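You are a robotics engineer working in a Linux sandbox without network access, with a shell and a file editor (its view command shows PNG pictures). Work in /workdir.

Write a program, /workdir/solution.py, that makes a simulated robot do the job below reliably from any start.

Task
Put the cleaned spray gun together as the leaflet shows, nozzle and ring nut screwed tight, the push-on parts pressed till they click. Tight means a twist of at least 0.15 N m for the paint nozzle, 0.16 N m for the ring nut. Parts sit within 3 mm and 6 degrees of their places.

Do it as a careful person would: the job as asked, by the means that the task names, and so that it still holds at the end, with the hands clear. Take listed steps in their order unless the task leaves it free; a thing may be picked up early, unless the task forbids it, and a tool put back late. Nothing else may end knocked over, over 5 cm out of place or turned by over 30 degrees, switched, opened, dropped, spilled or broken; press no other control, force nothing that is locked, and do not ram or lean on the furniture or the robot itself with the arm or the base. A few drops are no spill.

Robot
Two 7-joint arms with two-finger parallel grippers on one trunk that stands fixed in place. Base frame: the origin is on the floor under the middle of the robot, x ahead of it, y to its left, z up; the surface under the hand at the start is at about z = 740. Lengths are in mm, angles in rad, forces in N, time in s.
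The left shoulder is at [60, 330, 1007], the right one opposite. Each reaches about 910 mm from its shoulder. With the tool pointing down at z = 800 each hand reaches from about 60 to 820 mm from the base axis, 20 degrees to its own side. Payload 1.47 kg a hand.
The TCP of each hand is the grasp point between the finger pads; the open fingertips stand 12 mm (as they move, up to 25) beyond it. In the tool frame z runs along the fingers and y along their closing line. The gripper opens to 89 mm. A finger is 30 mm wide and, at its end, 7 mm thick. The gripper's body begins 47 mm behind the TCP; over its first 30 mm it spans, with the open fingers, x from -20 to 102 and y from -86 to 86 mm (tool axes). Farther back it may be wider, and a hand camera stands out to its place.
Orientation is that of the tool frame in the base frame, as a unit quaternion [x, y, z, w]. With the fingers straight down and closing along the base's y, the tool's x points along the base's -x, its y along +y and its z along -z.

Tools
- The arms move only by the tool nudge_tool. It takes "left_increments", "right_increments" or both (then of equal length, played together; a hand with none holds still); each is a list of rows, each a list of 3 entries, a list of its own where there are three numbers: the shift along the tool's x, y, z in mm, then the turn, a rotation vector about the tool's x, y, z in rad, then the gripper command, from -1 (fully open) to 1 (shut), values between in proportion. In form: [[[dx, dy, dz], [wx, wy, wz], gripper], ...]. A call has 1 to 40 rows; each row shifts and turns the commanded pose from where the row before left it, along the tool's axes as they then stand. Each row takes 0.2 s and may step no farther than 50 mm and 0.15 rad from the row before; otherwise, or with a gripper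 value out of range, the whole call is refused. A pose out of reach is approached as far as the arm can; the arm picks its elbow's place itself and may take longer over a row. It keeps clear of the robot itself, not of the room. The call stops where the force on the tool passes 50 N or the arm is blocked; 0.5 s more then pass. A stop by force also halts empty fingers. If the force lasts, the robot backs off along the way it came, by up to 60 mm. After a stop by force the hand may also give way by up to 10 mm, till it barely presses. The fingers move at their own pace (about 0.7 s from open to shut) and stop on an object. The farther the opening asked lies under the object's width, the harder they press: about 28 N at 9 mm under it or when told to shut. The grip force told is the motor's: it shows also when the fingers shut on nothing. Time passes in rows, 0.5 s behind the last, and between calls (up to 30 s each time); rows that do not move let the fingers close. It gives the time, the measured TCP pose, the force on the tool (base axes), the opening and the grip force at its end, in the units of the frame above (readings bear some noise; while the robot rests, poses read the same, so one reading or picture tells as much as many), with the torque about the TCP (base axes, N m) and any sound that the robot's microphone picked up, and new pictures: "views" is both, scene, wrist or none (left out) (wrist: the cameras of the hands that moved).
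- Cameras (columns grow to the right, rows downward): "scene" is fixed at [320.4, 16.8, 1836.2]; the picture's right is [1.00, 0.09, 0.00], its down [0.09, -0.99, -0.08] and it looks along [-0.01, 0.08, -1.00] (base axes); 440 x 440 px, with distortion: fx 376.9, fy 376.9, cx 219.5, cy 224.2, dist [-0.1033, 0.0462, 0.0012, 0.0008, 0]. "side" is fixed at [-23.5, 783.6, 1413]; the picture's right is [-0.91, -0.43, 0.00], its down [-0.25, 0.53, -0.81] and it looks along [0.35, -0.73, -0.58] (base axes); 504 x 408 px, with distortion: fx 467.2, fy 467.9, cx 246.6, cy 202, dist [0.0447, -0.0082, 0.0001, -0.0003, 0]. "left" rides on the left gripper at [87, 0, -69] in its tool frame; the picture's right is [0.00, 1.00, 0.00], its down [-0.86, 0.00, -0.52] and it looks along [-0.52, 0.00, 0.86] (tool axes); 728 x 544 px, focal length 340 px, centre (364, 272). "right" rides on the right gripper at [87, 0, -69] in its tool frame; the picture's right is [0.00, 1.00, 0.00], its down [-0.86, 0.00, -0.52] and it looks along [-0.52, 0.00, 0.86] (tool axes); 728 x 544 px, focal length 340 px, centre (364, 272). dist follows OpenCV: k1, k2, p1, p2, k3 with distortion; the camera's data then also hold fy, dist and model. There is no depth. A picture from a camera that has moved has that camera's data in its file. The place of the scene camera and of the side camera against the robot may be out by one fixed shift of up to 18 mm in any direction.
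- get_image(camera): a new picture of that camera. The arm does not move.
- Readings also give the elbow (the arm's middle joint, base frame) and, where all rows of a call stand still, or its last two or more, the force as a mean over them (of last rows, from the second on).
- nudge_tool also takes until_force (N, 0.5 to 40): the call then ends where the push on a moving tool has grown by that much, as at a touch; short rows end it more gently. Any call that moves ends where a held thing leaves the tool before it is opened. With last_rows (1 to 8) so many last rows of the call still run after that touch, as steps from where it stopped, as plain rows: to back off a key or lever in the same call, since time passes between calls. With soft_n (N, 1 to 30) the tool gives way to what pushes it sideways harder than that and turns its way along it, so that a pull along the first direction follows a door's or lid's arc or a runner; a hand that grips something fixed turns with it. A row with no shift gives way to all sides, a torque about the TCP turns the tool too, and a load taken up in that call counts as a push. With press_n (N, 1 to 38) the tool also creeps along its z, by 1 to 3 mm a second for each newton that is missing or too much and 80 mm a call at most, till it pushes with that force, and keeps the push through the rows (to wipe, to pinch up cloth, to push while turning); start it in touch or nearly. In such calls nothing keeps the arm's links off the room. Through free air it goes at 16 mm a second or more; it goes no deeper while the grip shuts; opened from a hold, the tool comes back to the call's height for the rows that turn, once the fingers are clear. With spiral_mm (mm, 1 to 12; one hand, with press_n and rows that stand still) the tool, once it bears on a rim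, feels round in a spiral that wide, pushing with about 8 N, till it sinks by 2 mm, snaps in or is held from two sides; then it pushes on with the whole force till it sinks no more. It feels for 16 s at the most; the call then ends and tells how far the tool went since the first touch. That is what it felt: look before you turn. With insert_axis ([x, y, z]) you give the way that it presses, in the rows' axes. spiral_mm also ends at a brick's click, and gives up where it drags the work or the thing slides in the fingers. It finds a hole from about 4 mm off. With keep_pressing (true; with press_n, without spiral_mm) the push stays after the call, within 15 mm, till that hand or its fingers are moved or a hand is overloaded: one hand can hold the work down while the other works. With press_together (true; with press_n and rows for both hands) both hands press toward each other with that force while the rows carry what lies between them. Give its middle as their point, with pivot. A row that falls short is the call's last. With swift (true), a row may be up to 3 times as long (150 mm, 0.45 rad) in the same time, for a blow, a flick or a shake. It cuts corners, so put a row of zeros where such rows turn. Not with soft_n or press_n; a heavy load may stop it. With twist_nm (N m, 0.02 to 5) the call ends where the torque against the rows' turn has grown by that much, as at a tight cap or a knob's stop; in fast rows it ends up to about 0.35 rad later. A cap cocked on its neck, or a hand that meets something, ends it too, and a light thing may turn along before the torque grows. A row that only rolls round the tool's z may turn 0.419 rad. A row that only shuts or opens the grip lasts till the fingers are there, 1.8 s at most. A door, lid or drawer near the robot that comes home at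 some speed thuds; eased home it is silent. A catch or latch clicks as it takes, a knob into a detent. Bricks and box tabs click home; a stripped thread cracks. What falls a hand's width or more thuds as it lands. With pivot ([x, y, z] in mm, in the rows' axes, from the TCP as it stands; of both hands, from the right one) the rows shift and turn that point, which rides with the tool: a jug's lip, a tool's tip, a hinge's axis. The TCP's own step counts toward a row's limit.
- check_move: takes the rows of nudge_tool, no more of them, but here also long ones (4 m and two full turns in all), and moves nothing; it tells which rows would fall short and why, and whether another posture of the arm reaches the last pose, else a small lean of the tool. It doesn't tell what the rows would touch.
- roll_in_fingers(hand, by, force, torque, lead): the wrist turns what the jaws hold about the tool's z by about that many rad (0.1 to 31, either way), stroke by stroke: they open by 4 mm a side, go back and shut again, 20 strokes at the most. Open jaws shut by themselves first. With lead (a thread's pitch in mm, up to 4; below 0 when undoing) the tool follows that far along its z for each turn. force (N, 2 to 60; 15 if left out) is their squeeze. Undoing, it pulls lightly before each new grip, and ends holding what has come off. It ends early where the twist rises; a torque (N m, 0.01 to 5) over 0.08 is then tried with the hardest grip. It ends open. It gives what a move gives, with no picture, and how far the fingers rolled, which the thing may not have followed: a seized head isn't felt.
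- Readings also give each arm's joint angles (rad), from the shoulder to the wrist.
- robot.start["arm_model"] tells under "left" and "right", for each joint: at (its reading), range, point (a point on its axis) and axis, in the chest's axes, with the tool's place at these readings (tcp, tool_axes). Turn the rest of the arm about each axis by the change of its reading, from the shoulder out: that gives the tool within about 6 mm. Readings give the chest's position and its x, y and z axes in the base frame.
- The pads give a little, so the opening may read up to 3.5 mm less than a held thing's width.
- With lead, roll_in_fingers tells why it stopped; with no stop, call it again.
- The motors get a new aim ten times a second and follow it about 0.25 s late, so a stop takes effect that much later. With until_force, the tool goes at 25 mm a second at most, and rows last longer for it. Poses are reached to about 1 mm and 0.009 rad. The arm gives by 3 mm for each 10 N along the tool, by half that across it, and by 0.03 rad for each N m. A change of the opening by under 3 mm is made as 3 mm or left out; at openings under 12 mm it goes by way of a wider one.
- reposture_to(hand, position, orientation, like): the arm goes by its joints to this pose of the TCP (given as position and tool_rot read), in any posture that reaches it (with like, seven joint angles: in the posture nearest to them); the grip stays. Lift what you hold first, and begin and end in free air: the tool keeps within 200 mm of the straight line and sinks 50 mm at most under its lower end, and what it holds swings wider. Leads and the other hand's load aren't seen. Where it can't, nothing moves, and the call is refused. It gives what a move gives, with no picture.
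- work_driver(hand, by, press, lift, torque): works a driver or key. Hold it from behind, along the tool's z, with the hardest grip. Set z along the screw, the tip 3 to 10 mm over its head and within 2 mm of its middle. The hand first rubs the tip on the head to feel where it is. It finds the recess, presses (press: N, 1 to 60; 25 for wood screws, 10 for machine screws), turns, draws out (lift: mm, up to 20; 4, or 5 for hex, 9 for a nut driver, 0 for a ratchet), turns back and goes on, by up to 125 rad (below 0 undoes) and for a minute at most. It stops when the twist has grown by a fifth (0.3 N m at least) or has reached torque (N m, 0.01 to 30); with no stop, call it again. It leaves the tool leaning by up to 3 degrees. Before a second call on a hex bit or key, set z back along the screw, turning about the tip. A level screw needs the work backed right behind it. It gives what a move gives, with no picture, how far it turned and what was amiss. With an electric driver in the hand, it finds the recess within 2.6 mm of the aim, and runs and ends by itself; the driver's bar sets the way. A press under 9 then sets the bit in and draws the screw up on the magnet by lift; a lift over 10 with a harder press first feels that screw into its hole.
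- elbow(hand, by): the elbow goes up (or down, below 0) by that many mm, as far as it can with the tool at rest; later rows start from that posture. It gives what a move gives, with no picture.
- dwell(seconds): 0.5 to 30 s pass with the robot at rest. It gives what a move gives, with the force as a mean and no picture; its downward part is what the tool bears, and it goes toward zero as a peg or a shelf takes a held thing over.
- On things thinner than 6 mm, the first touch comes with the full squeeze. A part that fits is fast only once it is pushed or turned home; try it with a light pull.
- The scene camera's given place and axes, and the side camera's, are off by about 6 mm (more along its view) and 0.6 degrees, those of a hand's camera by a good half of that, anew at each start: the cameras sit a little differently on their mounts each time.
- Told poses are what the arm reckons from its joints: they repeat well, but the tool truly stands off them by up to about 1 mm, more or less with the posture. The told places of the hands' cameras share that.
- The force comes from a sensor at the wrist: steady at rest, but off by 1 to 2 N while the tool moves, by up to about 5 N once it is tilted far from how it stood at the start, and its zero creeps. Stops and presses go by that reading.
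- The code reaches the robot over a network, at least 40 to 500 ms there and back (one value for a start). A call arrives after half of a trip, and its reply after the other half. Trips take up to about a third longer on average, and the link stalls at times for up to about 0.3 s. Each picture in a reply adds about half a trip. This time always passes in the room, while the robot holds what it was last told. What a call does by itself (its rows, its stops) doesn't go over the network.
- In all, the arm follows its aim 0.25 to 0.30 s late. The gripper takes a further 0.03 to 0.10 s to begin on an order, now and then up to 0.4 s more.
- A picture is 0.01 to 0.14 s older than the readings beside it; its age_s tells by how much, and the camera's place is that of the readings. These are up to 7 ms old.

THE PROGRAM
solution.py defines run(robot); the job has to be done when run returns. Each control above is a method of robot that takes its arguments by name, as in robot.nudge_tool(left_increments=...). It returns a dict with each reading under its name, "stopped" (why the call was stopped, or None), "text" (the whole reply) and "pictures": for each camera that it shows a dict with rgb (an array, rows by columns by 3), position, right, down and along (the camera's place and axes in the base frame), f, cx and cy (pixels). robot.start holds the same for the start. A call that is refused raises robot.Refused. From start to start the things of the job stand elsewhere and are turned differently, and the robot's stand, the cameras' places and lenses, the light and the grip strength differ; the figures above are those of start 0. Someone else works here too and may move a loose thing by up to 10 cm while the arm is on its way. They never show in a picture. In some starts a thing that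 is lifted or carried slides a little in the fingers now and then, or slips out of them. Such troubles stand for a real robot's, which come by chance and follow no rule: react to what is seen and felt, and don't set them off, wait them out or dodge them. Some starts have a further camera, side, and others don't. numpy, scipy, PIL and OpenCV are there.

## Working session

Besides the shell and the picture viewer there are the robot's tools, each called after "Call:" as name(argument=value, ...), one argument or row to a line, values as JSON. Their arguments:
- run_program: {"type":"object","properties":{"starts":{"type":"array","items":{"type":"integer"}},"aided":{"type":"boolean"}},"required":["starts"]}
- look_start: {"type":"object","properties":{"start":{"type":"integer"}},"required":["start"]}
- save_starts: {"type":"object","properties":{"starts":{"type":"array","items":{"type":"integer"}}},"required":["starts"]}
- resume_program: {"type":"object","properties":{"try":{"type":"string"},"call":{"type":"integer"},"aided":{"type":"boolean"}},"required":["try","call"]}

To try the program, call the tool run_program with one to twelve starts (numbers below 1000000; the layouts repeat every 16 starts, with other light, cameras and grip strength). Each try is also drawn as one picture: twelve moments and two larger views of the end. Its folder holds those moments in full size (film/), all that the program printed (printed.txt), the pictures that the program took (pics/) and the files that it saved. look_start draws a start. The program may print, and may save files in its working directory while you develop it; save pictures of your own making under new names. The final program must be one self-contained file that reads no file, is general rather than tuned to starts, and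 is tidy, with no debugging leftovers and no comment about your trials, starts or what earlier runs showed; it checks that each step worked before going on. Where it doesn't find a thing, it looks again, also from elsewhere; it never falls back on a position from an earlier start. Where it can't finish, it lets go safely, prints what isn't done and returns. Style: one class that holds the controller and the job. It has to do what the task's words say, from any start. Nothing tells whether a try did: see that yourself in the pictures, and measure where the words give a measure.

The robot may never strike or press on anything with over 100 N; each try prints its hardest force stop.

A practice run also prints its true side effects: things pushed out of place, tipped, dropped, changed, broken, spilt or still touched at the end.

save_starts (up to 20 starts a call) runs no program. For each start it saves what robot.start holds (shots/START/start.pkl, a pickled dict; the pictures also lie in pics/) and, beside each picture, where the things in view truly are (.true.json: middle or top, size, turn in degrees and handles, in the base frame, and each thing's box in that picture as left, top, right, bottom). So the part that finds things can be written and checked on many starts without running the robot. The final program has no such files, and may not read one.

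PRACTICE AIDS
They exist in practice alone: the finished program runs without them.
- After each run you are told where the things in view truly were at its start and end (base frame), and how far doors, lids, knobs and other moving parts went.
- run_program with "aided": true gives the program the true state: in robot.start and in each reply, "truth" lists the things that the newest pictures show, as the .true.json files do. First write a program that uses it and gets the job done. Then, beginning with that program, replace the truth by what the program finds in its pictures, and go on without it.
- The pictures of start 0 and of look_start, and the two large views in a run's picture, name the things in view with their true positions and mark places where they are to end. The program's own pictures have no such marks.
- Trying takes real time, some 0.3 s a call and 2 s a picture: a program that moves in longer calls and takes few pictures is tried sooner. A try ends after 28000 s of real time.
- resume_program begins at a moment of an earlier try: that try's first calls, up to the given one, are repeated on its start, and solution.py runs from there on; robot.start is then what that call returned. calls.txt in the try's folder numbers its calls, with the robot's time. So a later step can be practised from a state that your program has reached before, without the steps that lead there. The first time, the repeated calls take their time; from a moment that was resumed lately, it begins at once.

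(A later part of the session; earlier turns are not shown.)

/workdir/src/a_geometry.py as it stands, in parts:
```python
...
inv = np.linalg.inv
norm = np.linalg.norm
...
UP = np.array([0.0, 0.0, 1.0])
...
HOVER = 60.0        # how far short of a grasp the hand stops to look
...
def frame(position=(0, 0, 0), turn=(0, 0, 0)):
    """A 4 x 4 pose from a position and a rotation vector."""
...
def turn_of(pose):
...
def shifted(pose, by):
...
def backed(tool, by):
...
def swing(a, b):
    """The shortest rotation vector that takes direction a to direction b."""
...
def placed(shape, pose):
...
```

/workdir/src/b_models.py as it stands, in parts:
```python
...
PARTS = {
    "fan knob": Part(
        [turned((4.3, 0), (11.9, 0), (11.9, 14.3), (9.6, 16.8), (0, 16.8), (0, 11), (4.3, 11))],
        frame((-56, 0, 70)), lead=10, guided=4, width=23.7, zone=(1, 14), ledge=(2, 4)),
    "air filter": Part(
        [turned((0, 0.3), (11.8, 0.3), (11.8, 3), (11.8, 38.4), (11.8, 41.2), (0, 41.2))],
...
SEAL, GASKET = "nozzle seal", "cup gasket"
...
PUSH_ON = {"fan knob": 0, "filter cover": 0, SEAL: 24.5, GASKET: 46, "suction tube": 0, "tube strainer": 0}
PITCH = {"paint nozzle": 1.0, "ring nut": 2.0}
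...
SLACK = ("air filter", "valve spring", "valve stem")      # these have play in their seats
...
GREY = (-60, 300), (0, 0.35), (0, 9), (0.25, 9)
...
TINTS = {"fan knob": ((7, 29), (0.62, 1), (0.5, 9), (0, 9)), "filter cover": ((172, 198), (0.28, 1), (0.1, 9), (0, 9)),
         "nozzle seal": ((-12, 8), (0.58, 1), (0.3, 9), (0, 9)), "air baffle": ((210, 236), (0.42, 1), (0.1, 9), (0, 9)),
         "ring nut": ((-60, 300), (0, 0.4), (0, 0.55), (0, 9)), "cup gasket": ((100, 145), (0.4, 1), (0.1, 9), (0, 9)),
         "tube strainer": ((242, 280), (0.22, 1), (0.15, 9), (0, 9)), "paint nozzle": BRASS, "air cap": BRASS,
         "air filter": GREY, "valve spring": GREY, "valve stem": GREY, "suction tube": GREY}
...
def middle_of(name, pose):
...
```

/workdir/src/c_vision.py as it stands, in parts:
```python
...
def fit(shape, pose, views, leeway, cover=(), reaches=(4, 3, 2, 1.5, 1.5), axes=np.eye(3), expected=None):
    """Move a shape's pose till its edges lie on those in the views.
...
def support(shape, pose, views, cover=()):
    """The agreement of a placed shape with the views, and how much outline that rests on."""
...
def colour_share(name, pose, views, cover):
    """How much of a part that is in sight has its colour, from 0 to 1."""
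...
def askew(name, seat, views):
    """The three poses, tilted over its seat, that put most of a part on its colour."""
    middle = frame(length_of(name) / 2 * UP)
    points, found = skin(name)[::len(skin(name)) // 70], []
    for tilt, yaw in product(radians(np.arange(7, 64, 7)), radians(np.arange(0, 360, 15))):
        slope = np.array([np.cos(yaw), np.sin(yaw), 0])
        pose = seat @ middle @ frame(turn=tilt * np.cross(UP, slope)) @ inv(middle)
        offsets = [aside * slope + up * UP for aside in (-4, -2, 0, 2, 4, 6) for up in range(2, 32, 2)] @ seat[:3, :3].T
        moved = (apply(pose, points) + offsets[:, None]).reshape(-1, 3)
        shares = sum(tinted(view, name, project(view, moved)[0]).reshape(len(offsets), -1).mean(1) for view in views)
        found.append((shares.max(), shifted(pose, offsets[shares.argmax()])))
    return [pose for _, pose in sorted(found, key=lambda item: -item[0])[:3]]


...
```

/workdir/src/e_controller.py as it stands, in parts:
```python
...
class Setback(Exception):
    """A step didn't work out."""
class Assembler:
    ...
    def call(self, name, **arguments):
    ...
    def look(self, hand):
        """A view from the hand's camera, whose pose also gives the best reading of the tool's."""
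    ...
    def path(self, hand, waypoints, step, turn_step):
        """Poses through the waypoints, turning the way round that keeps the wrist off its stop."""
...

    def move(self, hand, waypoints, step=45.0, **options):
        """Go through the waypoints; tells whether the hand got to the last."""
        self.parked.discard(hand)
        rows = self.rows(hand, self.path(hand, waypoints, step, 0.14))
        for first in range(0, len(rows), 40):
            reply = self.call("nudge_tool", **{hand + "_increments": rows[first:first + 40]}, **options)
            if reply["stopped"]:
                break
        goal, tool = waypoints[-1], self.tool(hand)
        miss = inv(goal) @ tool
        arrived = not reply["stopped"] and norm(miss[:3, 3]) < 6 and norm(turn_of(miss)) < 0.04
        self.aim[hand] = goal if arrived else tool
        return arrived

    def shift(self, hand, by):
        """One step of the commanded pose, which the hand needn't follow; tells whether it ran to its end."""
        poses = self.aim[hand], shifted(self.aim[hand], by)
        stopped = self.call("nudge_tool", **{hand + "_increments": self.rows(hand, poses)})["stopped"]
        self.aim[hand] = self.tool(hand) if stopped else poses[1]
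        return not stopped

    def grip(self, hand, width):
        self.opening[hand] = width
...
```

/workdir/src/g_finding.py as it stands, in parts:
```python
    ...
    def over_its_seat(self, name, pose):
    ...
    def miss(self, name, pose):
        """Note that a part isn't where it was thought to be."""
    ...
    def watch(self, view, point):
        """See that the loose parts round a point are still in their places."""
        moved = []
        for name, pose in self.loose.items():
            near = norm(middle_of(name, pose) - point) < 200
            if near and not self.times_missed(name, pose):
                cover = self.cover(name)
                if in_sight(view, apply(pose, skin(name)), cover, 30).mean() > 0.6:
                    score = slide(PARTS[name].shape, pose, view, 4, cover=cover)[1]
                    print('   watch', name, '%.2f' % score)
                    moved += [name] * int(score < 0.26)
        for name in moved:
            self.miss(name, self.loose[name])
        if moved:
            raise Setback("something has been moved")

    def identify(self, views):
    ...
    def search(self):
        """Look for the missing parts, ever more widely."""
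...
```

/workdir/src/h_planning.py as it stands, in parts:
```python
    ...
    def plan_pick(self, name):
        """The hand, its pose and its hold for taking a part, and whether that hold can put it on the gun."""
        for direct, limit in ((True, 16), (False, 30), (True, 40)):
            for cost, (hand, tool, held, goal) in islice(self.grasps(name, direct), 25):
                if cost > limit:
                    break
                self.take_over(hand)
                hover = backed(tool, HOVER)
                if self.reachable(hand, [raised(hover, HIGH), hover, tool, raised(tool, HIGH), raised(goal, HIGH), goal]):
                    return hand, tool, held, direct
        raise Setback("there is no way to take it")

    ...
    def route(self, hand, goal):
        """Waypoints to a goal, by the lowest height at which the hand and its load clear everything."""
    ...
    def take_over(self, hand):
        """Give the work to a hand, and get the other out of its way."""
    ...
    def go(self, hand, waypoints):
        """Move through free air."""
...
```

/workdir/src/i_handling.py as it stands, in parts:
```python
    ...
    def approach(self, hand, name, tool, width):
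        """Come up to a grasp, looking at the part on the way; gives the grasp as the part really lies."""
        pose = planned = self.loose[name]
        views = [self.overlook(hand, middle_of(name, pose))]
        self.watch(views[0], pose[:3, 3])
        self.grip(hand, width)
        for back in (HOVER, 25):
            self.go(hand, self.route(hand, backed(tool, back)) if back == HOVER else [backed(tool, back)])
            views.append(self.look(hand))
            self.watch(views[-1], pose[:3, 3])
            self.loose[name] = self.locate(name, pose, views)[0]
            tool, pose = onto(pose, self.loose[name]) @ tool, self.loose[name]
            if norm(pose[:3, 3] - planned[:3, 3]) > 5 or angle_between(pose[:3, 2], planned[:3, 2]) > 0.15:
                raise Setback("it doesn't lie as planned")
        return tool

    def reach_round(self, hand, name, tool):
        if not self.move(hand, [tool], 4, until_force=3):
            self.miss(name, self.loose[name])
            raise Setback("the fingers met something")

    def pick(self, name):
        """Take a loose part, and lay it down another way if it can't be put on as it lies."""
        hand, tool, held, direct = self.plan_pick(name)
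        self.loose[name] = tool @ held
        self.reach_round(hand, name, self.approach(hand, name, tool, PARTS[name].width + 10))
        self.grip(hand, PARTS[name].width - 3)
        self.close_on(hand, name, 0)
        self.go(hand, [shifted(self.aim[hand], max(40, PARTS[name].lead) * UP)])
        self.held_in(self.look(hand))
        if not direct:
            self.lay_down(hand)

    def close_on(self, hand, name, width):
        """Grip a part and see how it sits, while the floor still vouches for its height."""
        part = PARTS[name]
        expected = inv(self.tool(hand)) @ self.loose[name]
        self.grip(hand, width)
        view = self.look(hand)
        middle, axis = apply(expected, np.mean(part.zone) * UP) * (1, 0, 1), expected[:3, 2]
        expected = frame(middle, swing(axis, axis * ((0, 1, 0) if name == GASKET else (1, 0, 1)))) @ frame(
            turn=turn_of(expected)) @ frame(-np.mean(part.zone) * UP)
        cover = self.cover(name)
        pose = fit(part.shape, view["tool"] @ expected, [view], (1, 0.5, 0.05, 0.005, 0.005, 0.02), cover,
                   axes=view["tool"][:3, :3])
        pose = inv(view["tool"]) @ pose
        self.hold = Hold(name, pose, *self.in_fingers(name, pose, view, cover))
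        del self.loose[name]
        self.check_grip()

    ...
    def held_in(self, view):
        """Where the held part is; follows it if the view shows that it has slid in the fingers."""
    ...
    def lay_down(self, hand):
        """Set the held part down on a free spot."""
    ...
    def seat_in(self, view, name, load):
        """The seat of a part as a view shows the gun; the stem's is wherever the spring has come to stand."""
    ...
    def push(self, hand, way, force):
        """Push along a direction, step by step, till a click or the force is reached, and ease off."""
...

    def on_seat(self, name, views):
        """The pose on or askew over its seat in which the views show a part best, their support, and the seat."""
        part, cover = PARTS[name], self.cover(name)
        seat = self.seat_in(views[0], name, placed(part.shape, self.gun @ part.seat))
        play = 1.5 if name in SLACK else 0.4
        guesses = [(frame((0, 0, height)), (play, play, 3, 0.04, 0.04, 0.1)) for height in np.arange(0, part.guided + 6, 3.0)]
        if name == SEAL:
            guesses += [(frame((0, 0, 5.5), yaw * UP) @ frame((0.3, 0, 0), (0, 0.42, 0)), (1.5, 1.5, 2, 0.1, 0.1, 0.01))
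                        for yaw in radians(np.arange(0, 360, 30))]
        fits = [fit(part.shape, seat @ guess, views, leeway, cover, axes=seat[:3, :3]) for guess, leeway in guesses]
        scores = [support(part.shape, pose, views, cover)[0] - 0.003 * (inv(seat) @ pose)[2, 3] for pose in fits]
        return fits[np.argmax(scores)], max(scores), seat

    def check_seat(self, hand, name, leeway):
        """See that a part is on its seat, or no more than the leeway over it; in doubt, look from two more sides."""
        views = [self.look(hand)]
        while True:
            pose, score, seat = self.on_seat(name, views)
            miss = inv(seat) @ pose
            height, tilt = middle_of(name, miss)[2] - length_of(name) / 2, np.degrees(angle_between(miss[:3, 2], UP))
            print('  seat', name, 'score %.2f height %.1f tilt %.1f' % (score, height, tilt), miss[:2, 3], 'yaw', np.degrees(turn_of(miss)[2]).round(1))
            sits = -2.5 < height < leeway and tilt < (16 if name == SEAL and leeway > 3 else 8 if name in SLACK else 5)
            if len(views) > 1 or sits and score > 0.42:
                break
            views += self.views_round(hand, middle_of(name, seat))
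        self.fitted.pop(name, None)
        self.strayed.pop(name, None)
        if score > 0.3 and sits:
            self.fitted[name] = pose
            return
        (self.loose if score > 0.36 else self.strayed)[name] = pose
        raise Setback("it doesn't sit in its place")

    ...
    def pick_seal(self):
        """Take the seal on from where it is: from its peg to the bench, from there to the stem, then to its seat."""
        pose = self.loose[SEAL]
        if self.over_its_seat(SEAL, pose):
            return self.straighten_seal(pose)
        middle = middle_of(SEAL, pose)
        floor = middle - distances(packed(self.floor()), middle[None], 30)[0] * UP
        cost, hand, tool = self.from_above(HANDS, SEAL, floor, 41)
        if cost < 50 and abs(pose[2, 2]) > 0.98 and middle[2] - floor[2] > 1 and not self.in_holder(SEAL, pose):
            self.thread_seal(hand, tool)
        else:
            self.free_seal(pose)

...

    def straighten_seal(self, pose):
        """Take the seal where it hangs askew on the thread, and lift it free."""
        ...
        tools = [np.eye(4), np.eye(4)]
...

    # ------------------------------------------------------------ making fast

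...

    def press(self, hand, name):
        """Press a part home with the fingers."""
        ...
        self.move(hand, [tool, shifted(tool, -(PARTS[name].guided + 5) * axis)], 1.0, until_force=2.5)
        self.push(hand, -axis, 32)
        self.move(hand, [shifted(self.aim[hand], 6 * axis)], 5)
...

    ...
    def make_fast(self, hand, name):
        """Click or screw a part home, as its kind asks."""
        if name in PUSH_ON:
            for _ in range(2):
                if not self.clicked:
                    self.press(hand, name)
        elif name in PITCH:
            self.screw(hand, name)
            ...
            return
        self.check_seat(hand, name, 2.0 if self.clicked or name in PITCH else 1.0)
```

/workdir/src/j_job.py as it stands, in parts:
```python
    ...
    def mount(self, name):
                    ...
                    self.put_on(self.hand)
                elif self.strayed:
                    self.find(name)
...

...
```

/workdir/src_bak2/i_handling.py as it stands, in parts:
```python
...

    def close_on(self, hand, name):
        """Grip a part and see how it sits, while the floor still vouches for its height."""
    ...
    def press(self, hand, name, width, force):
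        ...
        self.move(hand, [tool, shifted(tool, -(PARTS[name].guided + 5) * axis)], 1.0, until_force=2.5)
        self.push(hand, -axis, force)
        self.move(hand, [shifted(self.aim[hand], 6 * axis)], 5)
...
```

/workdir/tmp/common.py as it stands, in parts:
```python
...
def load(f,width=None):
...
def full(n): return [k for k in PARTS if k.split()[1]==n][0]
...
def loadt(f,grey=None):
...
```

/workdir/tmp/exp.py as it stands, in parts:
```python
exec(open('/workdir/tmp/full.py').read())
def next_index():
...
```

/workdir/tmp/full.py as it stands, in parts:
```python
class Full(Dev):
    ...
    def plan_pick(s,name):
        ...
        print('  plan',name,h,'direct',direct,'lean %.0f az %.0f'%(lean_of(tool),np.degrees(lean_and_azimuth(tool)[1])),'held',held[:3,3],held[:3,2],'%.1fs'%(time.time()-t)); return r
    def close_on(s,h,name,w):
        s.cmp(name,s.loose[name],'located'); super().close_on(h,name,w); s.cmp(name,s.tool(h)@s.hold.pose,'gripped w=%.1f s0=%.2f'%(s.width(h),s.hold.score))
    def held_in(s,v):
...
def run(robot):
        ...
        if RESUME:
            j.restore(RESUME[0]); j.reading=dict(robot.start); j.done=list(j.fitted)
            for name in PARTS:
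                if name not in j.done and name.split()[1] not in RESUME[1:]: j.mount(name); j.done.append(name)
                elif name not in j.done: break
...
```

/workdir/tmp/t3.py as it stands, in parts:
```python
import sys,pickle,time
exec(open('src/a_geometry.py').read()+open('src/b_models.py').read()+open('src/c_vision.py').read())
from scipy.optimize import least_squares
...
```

```bash
cd /workdir; python3 - <<'E'
def sub(f,a,b,n=1):
    s=open(f).read(); assert s.count(a)>=1,(f,a); open(f,'w').write(s.replace(a,b) if n==0 else s.replace(a,b,n))
def between(f,a,b,new):
    s=open(f).read(); i=s.index(a); j=s.index(b,i); open(f,'w').write(s[:i]+new+s[j:])
H='src/i_handling.py'
sub('src/c_vision.py','The three poses, tilted','The poses, tilted');sub('src/c_vision.py','key=lambda item: -item[0])[:3]]','key=lambda item: -item[0])[:5]]')
between(H,'    def pick(self, name):','    def close_on','''    def pick(self, name):
        """Take a loose part, and lay it down another way if it can't be put on as it lies."""
        part = PARTS[name]
        hand, tool, held, direct = self.plan_pick(name)
        self.loose[name] = tool @ held
        lift = 40 * UP
        if self.over_its_seat(name, self.loose[name]):
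            seat = self.gun @ part.seat
            lift = max(part.lead + 6 - (inv(seat) @ self.loose[name])[2, 3], 3) * seat[:3, 2]
            self.take_over(hand)
            self.grip(hand, part.width + 10)
            self.go(hand, self.route(hand, backed(tool, HOVER)) + [backed(tool, 20)])
        else:
            tool = self.approach(hand, name, tool, part.width + 10)
        if not self.move(hand, [tool], 4, until_force=3):
            self.miss(name, self.loose[name])
            raise Setback("the fingers met something")
        self.close_on(hand, name)
        if not self.move(hand, [shifted(self.aim[hand], lift)], 3 if name == SEAL else 20):
            raise Setback("it can't be lifted")
        self.held_in(self.look(hand))
        if not direct:
            self.lay_down(hand)

''')
between(H,'    def reach_round','    def pick(self','')
sub(H,'def close_on(self, hand, name, width):','def close_on(self, hand, name):')
sub(H,'''        self.grip(hand, width)
        view = self.look(hand)
        middle, axis = apply''','''        for width in (part.width - 4.5,) if name == SEAL else (part.width - 3, 0):
            self.grip(hand, width)
        view = self.look(hand)
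        middle, axis = apply''')
sub(H,'''swing(axis, axis * ((0, 1, 0) if name == GASKET else (1, 0, 1)))) @ frame(
            turn=turn_of(expected)) @ frame(-np.mean(part.zone) * UP)''','''swing(axis, axis * ((0, 1, 0) if name == GASKET else (1, name == SEAL, 1)))) @ frame(
            turn=turn_of(expected)) @ frame(-np.mean(part.zone) * UP)''')
between(H,'    def on_seat(self','    def check_seat','''    def on_seat(self, name, views):
        """The pose on or askew over its seat in which the views show a part best, their support, and the seat."""
        part, cover, coloured = PARTS[name], self.cover(name), TINTS[name] is not GREY
        seat = self.seat_in(views[0], name, placed(part.shape, self.gun @ part.seat))
        play = 1.5 if name in SLACK else 0.4
        poses = [fit(part.shape, seat @ frame(height * UP), views, (play, play, 3, 0.04, 0.04, 0.1), cover,
                     axes=seat[:3, :3]) for height in np.arange(0, part.guided + 6, 3.0)]
        for pose in askew(name, seat, views) if coloured and len(views) > 1 else []:
            for _ in range(2):
                pose = fit(part.shape, pose, views, (1.5, 1.5, 2, 0.1, 0.1, 0.1), cover)
            poses.append(pose)
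        scores = [support(part.shape, pose, views, cover)[0] - 0.003 * (inv(seat) @ pose)[2, 3]
                  - 0.7 * coloured * max(0.6 - colour_share(name, pose, views, cover), 0) for pose in poses]
        return poses[np.argmax(scores)], max(scores), seat

''')
sub(H,"            sits = -2.5 < height < leeway and tilt <","            sits = -2.5 < height < leeway and norm(middle_of(name, miss)[:2]) < 2.5 and tilt <")
sub(H,'''        if self.over_its_seat(SEAL, pose):
            return self.straighten_seal(pose)
''','''        if self.over_its_seat(SEAL, pose):
            return self.pick(SEAL)
''')
between(H,'    def straighten_seal','    # ------------------------------------------------------------ making fast','')
sub(H,'def press(self, hand, name):','def press(self, hand, name, force):');sub(H,'self.push(hand, -axis, 32)','self.push(hand, -axis, force)')
sub(H,'''        if name in PUSH_ON:
            for _ in range(2):
                if not self.clicked:
                    self.press(hand, name)
''','''        if name == SEAL:
            self.press(hand, name, 6)
        elif name in PUSH_ON:
            for _ in range(2):
                if not self.clicked:
                    self.press(hand, name, 32)
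''')
sub(H,'2.0 if self.clicked or name in PITCH else 1.0','1.0 if name in PUSH_ON and name != SEAL and not self.clicked else 2.0')
between('src/e_controller.py','    def move(self','        goal, tool = waypoints[-1]','''    def move(self, hand, waypoints, step=45.0, **options):
        """Go through the waypoints; tells whether the hand got to the last."""
        self.parked.discard(hand)
        for _ in range(3):
            rows = self.rows(hand, self.path(hand, waypoints, step, 0.14))
            for first in range(0, len(rows), 40):
                reply = self.call("nudge_tool", **{hand + "_increments": rows[first:first + 40]}, **options)
                if reply["stopped"]:
                    break
            if self.hold or "left the tool" not in str(reply["stopped"]):
                break
            self.aim[hand] = self.tool(hand)
''')
sub('src/e_controller.py','''        return not stopped

''','''        return not stopped or not self.hold and "left the tool" in stopped

''')
sub('src/h_planning.py','for direct, limit in ((True, 16), (False, 30), (True, 40)):','for direct, limit in ((True, 40),) if name == SEAL else ((True, 16), (False, 30), (True, 40)):')
sub('src/j_job.py','elif self.strayed:','elif name in self.strayed:')
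sub('src/g_finding.py','''        if moved:
            raise''','''        if moved:
            self.search()
            raise''')
sub('tmp/full.py',"def close_on(s,h,name,w):","def close_on(s,h,name):");sub('tmp/full.py',"super().close_on(h,name,w)","super().close_on(h,name)")
sub('tmp/full.py',"j.done=list(j.fitted)\n","j.done=list(j.fitted)\n            if 'grey' not in pickle.load(open(RESUME[0],'rb')): j.grey={'left':np.float32([160,162,160]),'right':np.float32([155,150,137])}\n")
E
cat > tmp/r.py <<'E'
exec(open('/workdir/tmp/full.py').read())
RESUME=['/workdir/runs/027_start3/my/ck_seal.ck']
E
python3 build.py tmp/r.py; cat > f <<'E'
#!/bin/bash
./lg $1 ${2:-150} | grep -v -e '^move .* True' -e '^look' -e '^grip' -e watch -e 'STOP[0-9]*$' -e "until_force': [0-9.]*} STOP" -e CHECKP
E
chmod +x f
```

```text
1852 lines
```

Call:
resume_program(
  try="027_start3",
  call=334,
  aided=true,
)

```text
start 3: the program ran to its end; ended at 1421 s after 550 calls; force stops 1, the hardest at 50 N; side effects: none; picture: runs/041_start3/film.png
truly, at the start (base frame, mm): valve spring middle [473.0, 211.0, 764.0], turned 81.0 degrees; valve stem middle [476.0, 99.0, 772.0], turned 140.0 degrees; nozzle seal middle [325.0, 240.0, 757.0], turned -90.0 degrees; air baffle middle [362.0, 13.0, 746.0], turned -118.0 degrees; air cap middle [646.0, 278.0, 761.0], turned 146.0 degrees; air filter middle [561.0, 201.0, 767.0], turned 96.0 degrees; paint nozzle middle [514.0, 323.0, 754.0], turned 43.0 degrees; ring nut middle [420.0, 153.0, 760.0], turned -85.0 degrees; filter cover middle [331.0, 357.0, 750.0], turned 12.0 degrees; fan knob middle [534.0, -13.0, 748.0], turned 62.0 degrees; cup gasket middle [523.0, -317.0, 775.0], turned -180.0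 degrees; suction tube middle [414.0, -310.0, 763.0], turned 0.0 degrees; tube strainer middle [331.0, -314.0, 764.0], turned 180.0 degrees; flow cup middle [510.0, 460.0, 781.0], turned -90.0 degrees; paint sieve middle [410.0, 460.0, 762.0], turned -90.0 degrees; bubble level middle [330.0, 460.0, 759.0], turned -90.0 degrees
truly, at the end (base frame, mm): air cap middle [475.0, -40.0, 898.0], turned 88.0 degrees; paint nozzle middle [475.0, -40.0, 890.0], turned 45.0 degrees; ring nut middle [475.0, -40.0, 872.0], turned -95.0 degrees; filter cover middle [475.0, 20.0, 827.0], turned -48.0 degrees; fan knob middle [419.0, -40.0, 819.0], turned -162.0 degrees; cup gasket middle [475.0, -114.0, 839.0], turned 0.0 degrees; suction tube middle [475.0, -162.0, 840.0], turned 0.0 degrees; tube strainer middle [475.0, -214.0, 840.0], turned 178.0 degrees; bubble level middle [330.0, 460.0, 759.0], turned -90.0 degrees; paint sieve middle [410.0, 460.0, 762.0], turned -90.0 degrees; flow cup middle [510.0, 460.0, 781.0], turned -90.0 degrees; stopwatch middle [330.0, 605.0, 749.0], turned -102.0 degrees; catch beaker middle [330.0, 700.0, 770.0], turned -90.0 degrees
nozzle seal it doesn't sit in its place | paint nozzle it doesn't go on | cup gasket the hand didn't get there | cup gasket it can't be put on as it is held | cup gasket it doesn't go on | END t=1421 real=562
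```

```bash
cd /workdir; ./f 041 | grep -v -e track | head -150
```

```text
===== nozzle seal t=474 real=0
  SEARCH ['nozzle seal']
   candidate nozzle seal 1.07 [-85.28 280.66   7.7 ] [-0. -0.  1.]
   candidate nozzle seal 0.44 [-147.62  281.04   16.87] [ 0. -0.  1.]
   touched -0.3844937419665939 [-1.  -0.3  0. ]
   >> nudge_tool stopped in row 5 (left hand): the held thing left the tool
move left False [474.42 -40.49 930.83] [ 1.64 -0.24 -1.36] [-0.8 -0.5  0.1]  stopped in row 5 (left hand): the held thing left the tool[0.6, 0.328, 0.
  TRUE seat miss [3.63 0.12 5.25] tilt 25 yaw -111.0
  seat nozzle seal score 0.59 height 1.6 tilt 2.6 [0.17 0.35] yaw 0.1
   pushed 0.9 [-3.1  1.7  7.2] False
  TRUE seat miss [2.63 0.12 4.25] tilt 21 yaw -112.0
  seat nozzle seal score 0.55 height 2.1 tilt 1.7 [-0.07 -0.06] yaw 0.0
  TRUE seat miss [2.63 0.12 4.25] tilt 21 yaw -112.0
  seat nozzle seal score 0.58 height 4.8 tilt 21.6 [-0.64  0.11] yaw 0.6
SETBACK nozzle seal it doesn't sit in its place
  plan nozzle seal right direct True lean 7 az -11 held [-12.52   0.    22.53] [ 0.26 -0.   -0.97] 3.9s
  CMP located nozzle seal err [-2.18  0.09  0.46] tilt est 21.6 true 21.0
  CMP gripped w=30.5 s0=0.52 nozzle seal err [-1.58 -0.06  0.33] tilt est 21.2 true 20.0
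  CMP held w=30.5 s0=0.52 nozzle seal err [-1.73 -0.16  0.87] tilt est 21.3 true 20.0
  CMP held w=30.5 s0=0.52 nozzle seal err [-1.76 -0.16  0.6 ] tilt est 21.3 true 20.0
  CMP held w=30.5 s0=0.52 nozzle seal err [-2.18  0.18  1.37] tilt est 0.3 true 2.0
  CMP held w=30.5 s0=0.52 nozzle seal err [-2.21  0.12  1.32] tilt est 0.2 true 2.0
   >> nudge_tool the right tool went since the first touch: [-0.6, 0.3, -2.7] | stopped in row 2 (right hand): it sank and bears again, or is held fro
  SLID [ 0.35 -0.05 -1.16] 12.7 deg
  CMP held w=30.5 s0=0.52 nozzle seal err [-1.39  0.13  1.16] tilt est 12.8 true 16.0
   inserted to 4.5 of 7 [-0.1 -1.2 -0.7]
  TRUE seat miss [1.63 0.12 3.25] tilt 16 yaw -116.0
  seat nozzle seal score 0.64 height 4.7 tilt 3.5 [-0.14  0.16] yaw -0.0
   pushed 0.2 [-2.2 -0.6  7.4] False
  TRUE seat miss [ 1.63  0.12 -0.75] tilt 0 yaw -113.0
  seat nozzle seal score 0.70 height -0.0 tilt 0.8 [-0.29 -0.43] yaw 0.0
===== paint nozzle t=610 real=71
  plan paint nozzle left direct True lean 29 az -47 held [-10.06   0.    23.69] [ 0.87 -0.   -0.5 ] 2.3s
  CMP located paint nozzle err [-1.15 -1.54  1.52] tilt est 90.1 true 90.0
  CMP gripped w=30.0 s0=0.42 paint nozzle err [ 0.15 -2.38  1.61] tilt est 90.0 true 90.0
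  CMP held w=30.0 s0=0.42 paint nozzle err [ 0.27 -1.41  0.67] tilt est 89.9 true 90.0
  CMP held w=30.0 s0=0.42 paint nozzle err [-2.82  0.5   2.82] tilt est 0.5 true 1.0
  CMP held w=30.0 s0=0.42 paint nozzle err [-1.85  0.24  2.4 ] tilt est 0.2 true 0.0
  CMP held w=30.0 s0=0.42 paint nozzle err [-2.17  0.21  2.92] tilt est 0.2 true 0.0
   >> nudge_tool the left tool went since the first touch: [-0.6, 0.4, -1.1] | stopped in row 2 (left hand): it sank and bears again, or is held from 
  SLID [ 0.04  0.06 -0.26] 3.1 deg
  CMP held w=30.0 s0=0.42 paint nozzle err [-2.04  0.26  2.9 ] tilt est 0.3 true 0.0
   inserted to 4.9 of 4.7 [ 0.1 -0.5 -0.6]
SETBACK paint nozzle it doesn't go on
  CMP held w=30.0 s0=0.42 paint nozzle err [-1.68  0.2   2.68] tilt est 0.3 true 1.0
  CMP held w=30.0 s0=0.42 paint nozzle err [-1.58 -0.11  3.08] tilt est 0.1 true 1.0
  CMP held w=30.0 s0=0.42 paint nozzle err [-1.68 -0.52  2.48] tilt est 0.1 true 1.0
  CMP held w=30.0 s0=0.42 paint nozzle err [-2.49  0.44  3.17] tilt est 0.5 true 0.0
   >> nudge_tool the left tool went since the first touch: [-0.6, 0.4, -1.3] | stopped in row 2 (left hand): it sank and bears again, or is held from 
  SLID [ 0.01  0.09 -0.  ] 3.7 deg
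  CMP held w=30.0 s0=0.42 paint nozzle err [-2.14  0.31  2.87] tilt est 0.2 true 0.0
   inserted to 4.9 of 4.7 [-0.1 -0.7 -0.1]
SETBACK paint nozzle it doesn't go on
  CMP held w=30.0 s0=0.42 paint nozzle err [-1.91 -0.39  2.85] tilt est 0.2 true 1.0
  CMP held w=30.0 s0=0.42 paint nozzle err [-2.23 -0.27  2.43] tilt est 0.2 true 1.0
  CMP held w=30.0 s0=0.42 paint nozzle err [-1.99 -0.18  3.11] tilt est 0.2 true 1.0
  CMP held w=30.0 s0=0.42 paint nozzle err [-2.7   0.12  2.41] tilt est 0.5 true 1.0
  CMP held w=30.0 s0=0.42 paint nozzle err [-1.79  0.17  2.9 ] tilt est 0.2 true 0.0
   >> nudge_tool the left tool went since the first touch: [-1.3, -0.4, -2.5]
  SLID [-0.72 -0.08 -1.72] 1.7 deg
  CMP held w=28.5 s0=0.42 paint nozzle err [-2.46 -0.08  2.81] tilt est 0.6 true 1.0
   inserted to 4.8 of 4.7 [-3.  -1.2  6.4]
SETBACK paint nozzle it doesn't go on
  CMP held w=28.5 s0=0.42 paint nozzle err [-1.97 -0.41  2.66] tilt est 0.4 true 1.0
  CMP held w=28.5 s0=0.42 paint nozzle err [-2.47 -0.18  2.29] tilt est 0.3 true 0.0
  CMP held w=28.5 s0=0.42 paint nozzle err [-2.04  0.4   2.52] tilt est 0.2 true 1.0
  CMP held w=28.5 s0=0.42 paint nozzle err [-2.39  0.52  2.63] tilt est 0.2 true 0.0
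   >> nudge_tool the left tool went since the first touch: [-2.2, 1.3, -3.1] | stopped in row 2 (left hand): it sank and bears again, or is held from 
  CMP held w=28.5 s0=0.42 paint nozzle err [-2.45  0.43  2.62] tilt est 0.9 true 0.0
   inserted to 4.7 of 4.7 [ 0.9 -0.9 -1.5]
  TRUE seat miss [1.63 0.12 2.02] tilt 0 yaw 62.0
  seat paint nozzle score 0.51 height 3.1 tilt 1.2 [-0.11  0.38] yaw 0.0
   >> roll_in_fingers fingers rolled: 13.998 | strokes: 6
   >> roll_in_fingers fingers rolled: 5.027 | strokes: 4 | stopped: the twist at the wrist rose to the torque asked for
  TRUE seat miss [ 1.63  0.12 -0.98] tilt 0 yaw 45.0
  seat paint nozzle score 0.48 height 0.4 tilt 0.9 [0.15 0.04] yaw 0.0
===== air baffle t=855 real=240
  plan air baffle right direct True lean 0 az 90 held [ 0.    0.   25.27] [ 0. -0. -1.] 1.4s
  CMP located air baffle err [-1.82 -0.25  0.74] tilt est 0.0 true 0.0
  CMP gripped w=40.8 s0=0.54 air baffle err [-1.82 -0.15  0.91] tilt est 0.1 true 0.0
  CMP held w=40.8 s0=0.54 air baffle err [-1.41 -0.26  1.31] tilt est 0.1 true 0.0
  CMP held w=40.8 s0=0.54 air baffle err [-1.93  0.53  1.22] tilt est 0.2 true 0.0
  CMP held w=40.8 s0=0.54 air baffle err [-2.39  0.58  0.71] tilt est 0.3 true 0.0
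  CMP held w=40.8 s0=0.54 air baffle err [-2.17 -0.05  1.16] tilt est 0.2 true 0.0
   inserted to 0.5 of 2 [-0.5 -0.4  0.1]
  TRUE seat miss [ 2.63  1.12 -0.78] tilt 0 yaw -178.0
  seat air baffle score 0.65 height -1.0 tilt 0.4 [-0.04  0.45] yaw -0.0
===== air cap t=903 real=265
  plan air cap left direct True lean 0 az 0 held [ 0.   0.  34.3] [ 0. -0. -1.] 1.7s
  CMP located air cap err [-1.61 -0.94  0.58] tilt est 0.0 true 0.0
  CMP gripped w=35.5 s0=0.24 air cap err [ 3.22 -0.43  4.83] tilt est 0.2 true 0.0
  SLID [-2.8  -0.61  0.32] 0.9 deg
  CMP held w=35.5 s0=0.24 air cap err [1.04 0.19 4.11] tilt est 0.8 true 0.0
  SLID [-1.44 -0.    3.08] 1.8 deg
  CMP held w=35.2 s0=0.24 air cap err [-1.17 -0.13  1.17] tilt est 1.8 true 1.0
  CMP held w=35.2 s0=0.24 air cap err [-1.12 -0.47  1.11] tilt est 0.3 true 1.0
  CMP held w=35.2 s0=0.24 air cap err [-1.15  0.12  1.77] tilt est 0.1 true 1.0
   inserted to 1.2 of 2.5 [-0.9 -0.7  0.8]
  TRUE seat miss [ 1.63  0.12 -0.58] tilt 0 yaw 88.0
  seat air cap score 0.45 height 0.5 tilt 0.3 [0.   0.09] yaw -2.1
===== ring nut t=946 real=289
  plan ring nut left direct True lean 0 az -30 held [ 0.    0.   28.04] [ 0. -0. -1.] 0.4s
  CMP located ring nut err [-1.88 -0.6   0.99] tilt est 0.0 true 0.0
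  CMP gripped w=53.5 s0=0.33 ring nut err [-1.68  0.06  0.28] tilt est 0.2 true 0.0
  CMP held w=53.5 s0=0.33 ring nut err [-1.92 -0.53  1.03] tilt est 0.2 true 0.0
  CMP held w=53.5 s0=0.33 ring nut err [-1.03 -0.27  1.12] tilt est 0.3 true 0.0
  CMP held w=53.5 s0=0.33 ring nut err [-1.2  -0.56  0.83] tilt est 0.2 true 0.0
  CMP held w=53.5 s0=0.33 ring nut err [-1.74  0.05  1.44] tilt est 0.2 true 0.0
   inserted to 6.9 of 8 [-1.1 -0.2  0. ]
  TRUE seat miss [1.63 0.12 5.37] tilt 0 yaw -99.0
  seat ring nut score 0.56 height 5.5 tilt 1.0 [-0.21  0.14] yaw 0.0
   >> roll_in_fingers fingers rolled: 13.998 | strokes: 6
   >> roll_in_fingers fingers rolled: 4.032 | strokes: 4 | stopped: the twist at the wrist rose to the torque asked for
  TRUE seat miss [1.63 0.12 0.37] tilt 0 yaw -95.0
  seat ring nut score 0.61 height -0.2 tilt 0.4 [0.29 0.02] yaw 0.0
===== cup gasket t=1073 real=342
  plan cup gasket right direct True lean 0 az 0 held [ 0.    2.5  50.08] [ 0. -1.  0.] 1.6s
  CMP located cup gasket err [-1.53 -1.78  0.88] tilt est 92.2 true 90.0
  CMP gripped w=5.2 s0=0.54 cup gasket err [-0.91 -1.59  1.45] tilt est 92.2 true 91.0
  CMP held w=5.2 s0=0.54 cup gasket err [-0.86 -2.24  2.35] tilt est 92.3 true 91.0
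move right False [ 353.55 -120.4   795.88] [ 6.89  3.96 15.92] [ 1.1 -2.6 28.5]   [0.122, -0.033, 0.508, 2.59, -0.031, 0.592, 0.667]
SETBACK cup gasket the hand didn't get there
  SLID [ 0.46  1.08 -0.52] 1.3 deg
  CMP held w=5.2 s0=0.54 cup gasket err [ 4.7  -0.64 -6.13] tilt est 92.7 true 86.0
   >> nudge_tool stopped in row 5 (right hand): the force on the tool passed its limit at 50 N (the readings are from after the stop)
move right False [ 353.55 -120.4   795.88] [-5.95 -3.91 11.48] [-1.1 -1.   1.1]  stopped in row 5 (right hand): the force on the tool passed its limit
SETBACK cup gasket the hand didn't get there
  CMP held w=4.8 s0=0.54 cup gasket err [ 3.89 -1.67 -8.44] tilt est 93.3 true 87.0
move right False [ 353.55 -120.4   795.88] [3.64 2.23 9.21] [-2.1 -3.7 18.7]   [0.117, -0.014, 0.513, 2.587, -0.049, 0.6, 0.682]
SETBACK cup gasket the hand didn't get there
  SLID [ -6.6   -0.39 -11.82] 0.4 deg
  CMP held w=5.5 s0=0.54 cup gasket err [-1.52  0.35  0.37] tilt est 93.3 true 84.0
  SLID [-0.61  0.21 -1.  ] 0.6 deg
  CMP held w=5.5 s0=0.54 cup gasket err [ 1.21  0.08 -4.8 ] tilt est 93.7 true 83.0
SETBACK cup gasket it can't be put on as it is held
  SEARCH ['cup gasket']
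   candidate cup gasket 1.07 [-131.54  -83.47   28.93] [ 0.01  1.   -0.01]
   candidate cup gasket 0.09 [  50.9  -284.58   37.23] [ 0.03 -1.    0.01]
  plan cup gasket right direct True lean 1 az -0 held [ 0.    2.5  50.08] [ 0. -1.  0.] 0.4s
  CMP located cup gasket err [-1.24 -0.56  1.84] tilt est 90.3 true 90.0
  CMP gripped w=4.0 s0=0.59 cup gasket err [-1.16 -1.07  1.11] tilt est 90.1 true 91.0
  CMP held w=4.0 s0=0.59 cup gasket err [-1.6  -0.69  1.12] tilt est 90.2 true 91.0
  CMP held w=4.0 s0=0.59 cup gasket err [-1.68  0.62  1.72] tilt est 89.9 true 91.0
  CMP held w=4.0 s0=0.59 cup gasket err [-1.59  1.21  1.01] tilt est 89.9 true 91.0
  CMP held w=4.0 s0=0.59 cup gasket err [-1.84  0.52  0.77] tilt est 89.9 true 91.0
   inserted to 9.9 of 9.5 [-0.6 -0.3  0. ]
SETBACK cup gasket it doesn't go on
  CMP held w=4.0 s0=0.59 cup gasket err [-1.7   1.41  1.9 ] tilt est 89.9 true 91.0
  CMP held w=4.0 s0=0.59 cup gasket err [-2.    0.86  1.52] tilt est 90.4 true 91.0
  CMP held w=4.0 s0=0.59 cup gasket err [-2.65  0.72  1.57] tilt est 89.9 true 91.0
```

```bash
cd /workdir; ./f 041 | grep -v -e track | tail -n +151 | grep -v 'CMP held'; ./lg 041 170 | grep -A12 'plan air cap' | tail -9;  ./lg 041 170 | grep -B8 -A3 'gripped w=35.5'
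```

```text
   inserted to 10.5 of 9.5 [-0.4 -1.4 -0.1]
SETBACK cup gasket it doesn't go on
   inserted to 10.4 of 9.5 [-0.8 -0.3 -0.2]
SETBACK cup gasket it doesn't go on
   inserted to 10.2 of 9.5 [-0.7 -1.2  0.3]
SETBACK cup gasket it doesn't go on
   inserted to 10.2 of 9.5 [-0.4 -1.3  0.1]
SETBACK cup gasket it doesn't go on
   inserted to 10.7 of 9.5 [-0.7 -1.   0.2]
SETBACK cup gasket it doesn't go on
   inserted to 9.5 of 9.5 [-0.4 -0.5 -0.3]
SETBACK cup gasket it doesn't go on
   inserted to 10.5 of 9.5 [-0.8 -1.3  0. ]
SETBACK cup gasket it doesn't go on
   inserted to 5.8 of 9.5 [-0.6 -1.6 -0.5]
  TRUE seat miss [ 1.46 -6.58 -1.88] tilt 90 yaw -1.0
  seat cup gasket score 0.69 height 6.5 tilt 1.3 [-0.03  0.09] yaw 0.0
   pushed 0.2 [ -6.9 -35.3   8.5] False
   pushed 0.7 [ -7.  -34.9   8.6] False
  TRUE seat miss [ 1.46  0.42 -1.88] tilt 90 yaw 0.0
  seat cup gasket score 0.71 height 0.1 tilt 0.4 [ 0.06 -0.18] yaw -0.0
===== suction tube t=1288 real=494
  plan suction tube right direct True lean 0 az -90 held [-44.     0.    21.37] [ 1. -0. -0.] 0.3s
  CMP located suction tube err [-1.22 -0.05  0.4 ] tilt est 90.1 true 90.0
  CMP gripped w=9.5 s0=0.76 suction tube err [-1.91  0.3  -0.03] tilt est 90.0 true 90.0
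   >> nudge_tool the right tool went since the first touch: [-0.7, 1.5, -2.1]
  SLID [ 0.72  0.5  -5.79] 5.2 deg
   inserted to 0.9 of 5 [-8.6 -9.9  1.6]
   >> nudge_tool heard: snap
   pushed 1.4 [ -9.9 -17.8   3.1] True
  TRUE seat miss [ 1.35 -0.08 -0.88] tilt 90 yaw 0.0
  seat suction tube score 0.74 height 0.3 tilt 0.1 [-0.09  0.27] yaw 0.0
  TRUE seat miss [ 1.35 -0.08 -0.88] tilt 90 yaw 0.0
  seat suction tube score 0.72 height 0.4 tilt 0.2 [0.03 0.37] yaw 0.0
===== tube strainer t=1346 real=524
  plan tube strainer right direct True lean 30 az -89 held [ 1.17  0.   29.23] [ 0.87 -0.   -0.5 ] 0.6s
  CMP located tube strainer err [-1.69  0.01  0.91] tilt est 90.2 true 90.0
  CMP gripped w=20.8 s0=0.52 tube strainer err [-2.02  0.35  1.03] tilt est 90.3 true 90.0
   inserted to 0.5 of 4 [ 0.3 -0.6 -0.3]
   >> nudge_tool heard: snap
   pushed 2.3 [ -1.7 -15.    0.9] True
  TRUE seat miss [ 1.23  0.17 -0.88] tilt 90 yaw 178.0
  seat tube strainer score 0.24 height 0.1 tilt 0.8 [-0.03  0.07] yaw 0.0
  TRUE seat miss [ 1.23  0.17 -0.88] tilt 90 yaw 178.0
  seat tube strainer score 0.30 height 0.2 tilt 0.9 [0.08 0.16] yaw -0.0
  TRUE seat miss [ 1.23  0.17 -0.88] tilt 90 yaw 178.0
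  seat tube strainer score 0.32 height 0.1 tilt 0.7 [0.19 0.07] yaw -0.0
  TRUE seat miss [ 1.23  0.17 -0.88] tilt 90 yaw 178.0
  seat tube strainer score 0.34 height 0.1 tilt 1.6 [ 0.21 -0.37] yaw 0.3
END t=1421 real=562
  CMP located air cap err [-1.61 -0.94  0.58] tilt est 0.0 true 0.0
  CMP gripped w=35.5 s0=0.24 air cap err [ 3.22 -0.43  4.83] tilt est 0.2 true 0.0
   track stayed 0.24 score 0.32
  SLID [-2.8  -0.61  0.32] 0.9 deg
  CMP held w=35.5 s0=0.24 air cap err [1.04 0.19 4.11] tilt est 0.8 true 0.0
   track stayed 0.35 score 0.45
  SLID [-1.44 -0.    3.08] 1.8 deg
  CMP held w=35.2 s0=0.24 air cap err [-1.17 -0.13  1.17] tilt est 1.8 true 1.0
   track stayed 0.43 score 0.44
  seat air baffle score 0.65 height -1.0 tilt 0.4 [-0.04  0.45] yaw -0.0
===== air cap t=903 real=265
CHECKPOINT cap 538 904.9
  plan air cap left direct True lean 0 az 0 held [ 0.   0.  34.3] [ 0. -0. -1.] 1.7s
   watch air cap 0.64
   watch air cap 0.36
   watch air cap 0.37
  CMP located air cap err [-1.61 -0.94  0.58] tilt est 0.0 true 0.0
  CMP gripped w=35.5 s0=0.24 air cap err [ 3.22 -0.43  4.83] tilt est 0.2 true 0.0
   track stayed 0.24 score 0.32
  SLID [-2.8  -0.61  0.32] 0.9 deg
  CMP held w=35.5 s0=0.24 air cap err [1.04 0.19 4.11] tilt est 0.8 true 0.0
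```

```bash
cd /workdir; ls runs/041_start3/my | grep 'cap.png'; cat > tmp/t32.py <<'E'
exec(open('/workdir/tmp/common.py').read())
n='air cap'
for f in sorted(glob.glob('runs/041_start3/my/*_cap.png'))[:5]:
    v=loadt(f);d=v['d'];t=[t for t in d['truth'] if t['name']==n][0]
    print(f[-22:],v['tool'][:3,3],d['tool'][:3,3],d['width'],t['centre'],middle_of(n,d['loose'][n]) if n in d['loose'] else '')
E
python3 tmp/t32.py; grep -n -A14 '^538 ' runs/041_start3/calls.txt; python3 tmp/ov.py tmp/o.png 4 330 $(ls runs/041_start3/my/*_cap.png | sed -n 2,5p) $(ls runs/041_start3/my/*_strainer.png | tail -8)
```

```text
155_overlook_cap.png
156_approach_cap.png
157_approach_cap.png
158_close_on_cap.png
159_pick_cap.png
160_line_up_cap.png
161_line_up_cap.png
162_insert_cap.png
163_check_seat_cap.png
y/155_overlook_cap.png [606.04 277.21 956.04] [606.04 277.21 956.04] 88.5 [646.0, 278.0, 761.0] [644.06 276.82 761.57]
y/156_approach_cap.png [642.92 276.7  834.79] [642.92 276.7  834.79] 45.2 [646.0, 278.0, 761.0] [644.06 276.82 761.57]
y/157_approach_cap.png [643.12 277.17 798.91] [643.12 277.17 798.91] 45.2 [646.0, 278.0, 761.0] [644.31 277.   761.57]
y/158_close_on_cap.png [645.43 277.58 776.65] [645.43 277.58 776.65] 35.5 [645.0, 278.0, 761.0] [644.39 277.06 761.58]
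t3/my/159_pick_cap.png [645.73 277.54 816.25] [645.73 277.54 816.25] 35.5 [645.0, 278.0, 801.0] 
538:538 904.9 s dwell
539-539 907.1 s nudge_tool
540-540 909.7 s reposture_to
541-541 909.9 s check_move
542-542 912.8 s nudge_tool
543-543 914.1 s nudge_tool
544-544 914.2 s get_image
545-545 915.8 s nudge_tool
546-546 917.8 s nudge_tool
547-547 918.0 s get_image
548-548 919.4 s nudge_tool
549-549 919.5 s get_image
550-550 922.1 s nudge_tool
551-551 923.8 s nudge_tool
552-552 925.2 s nudge_tool
```

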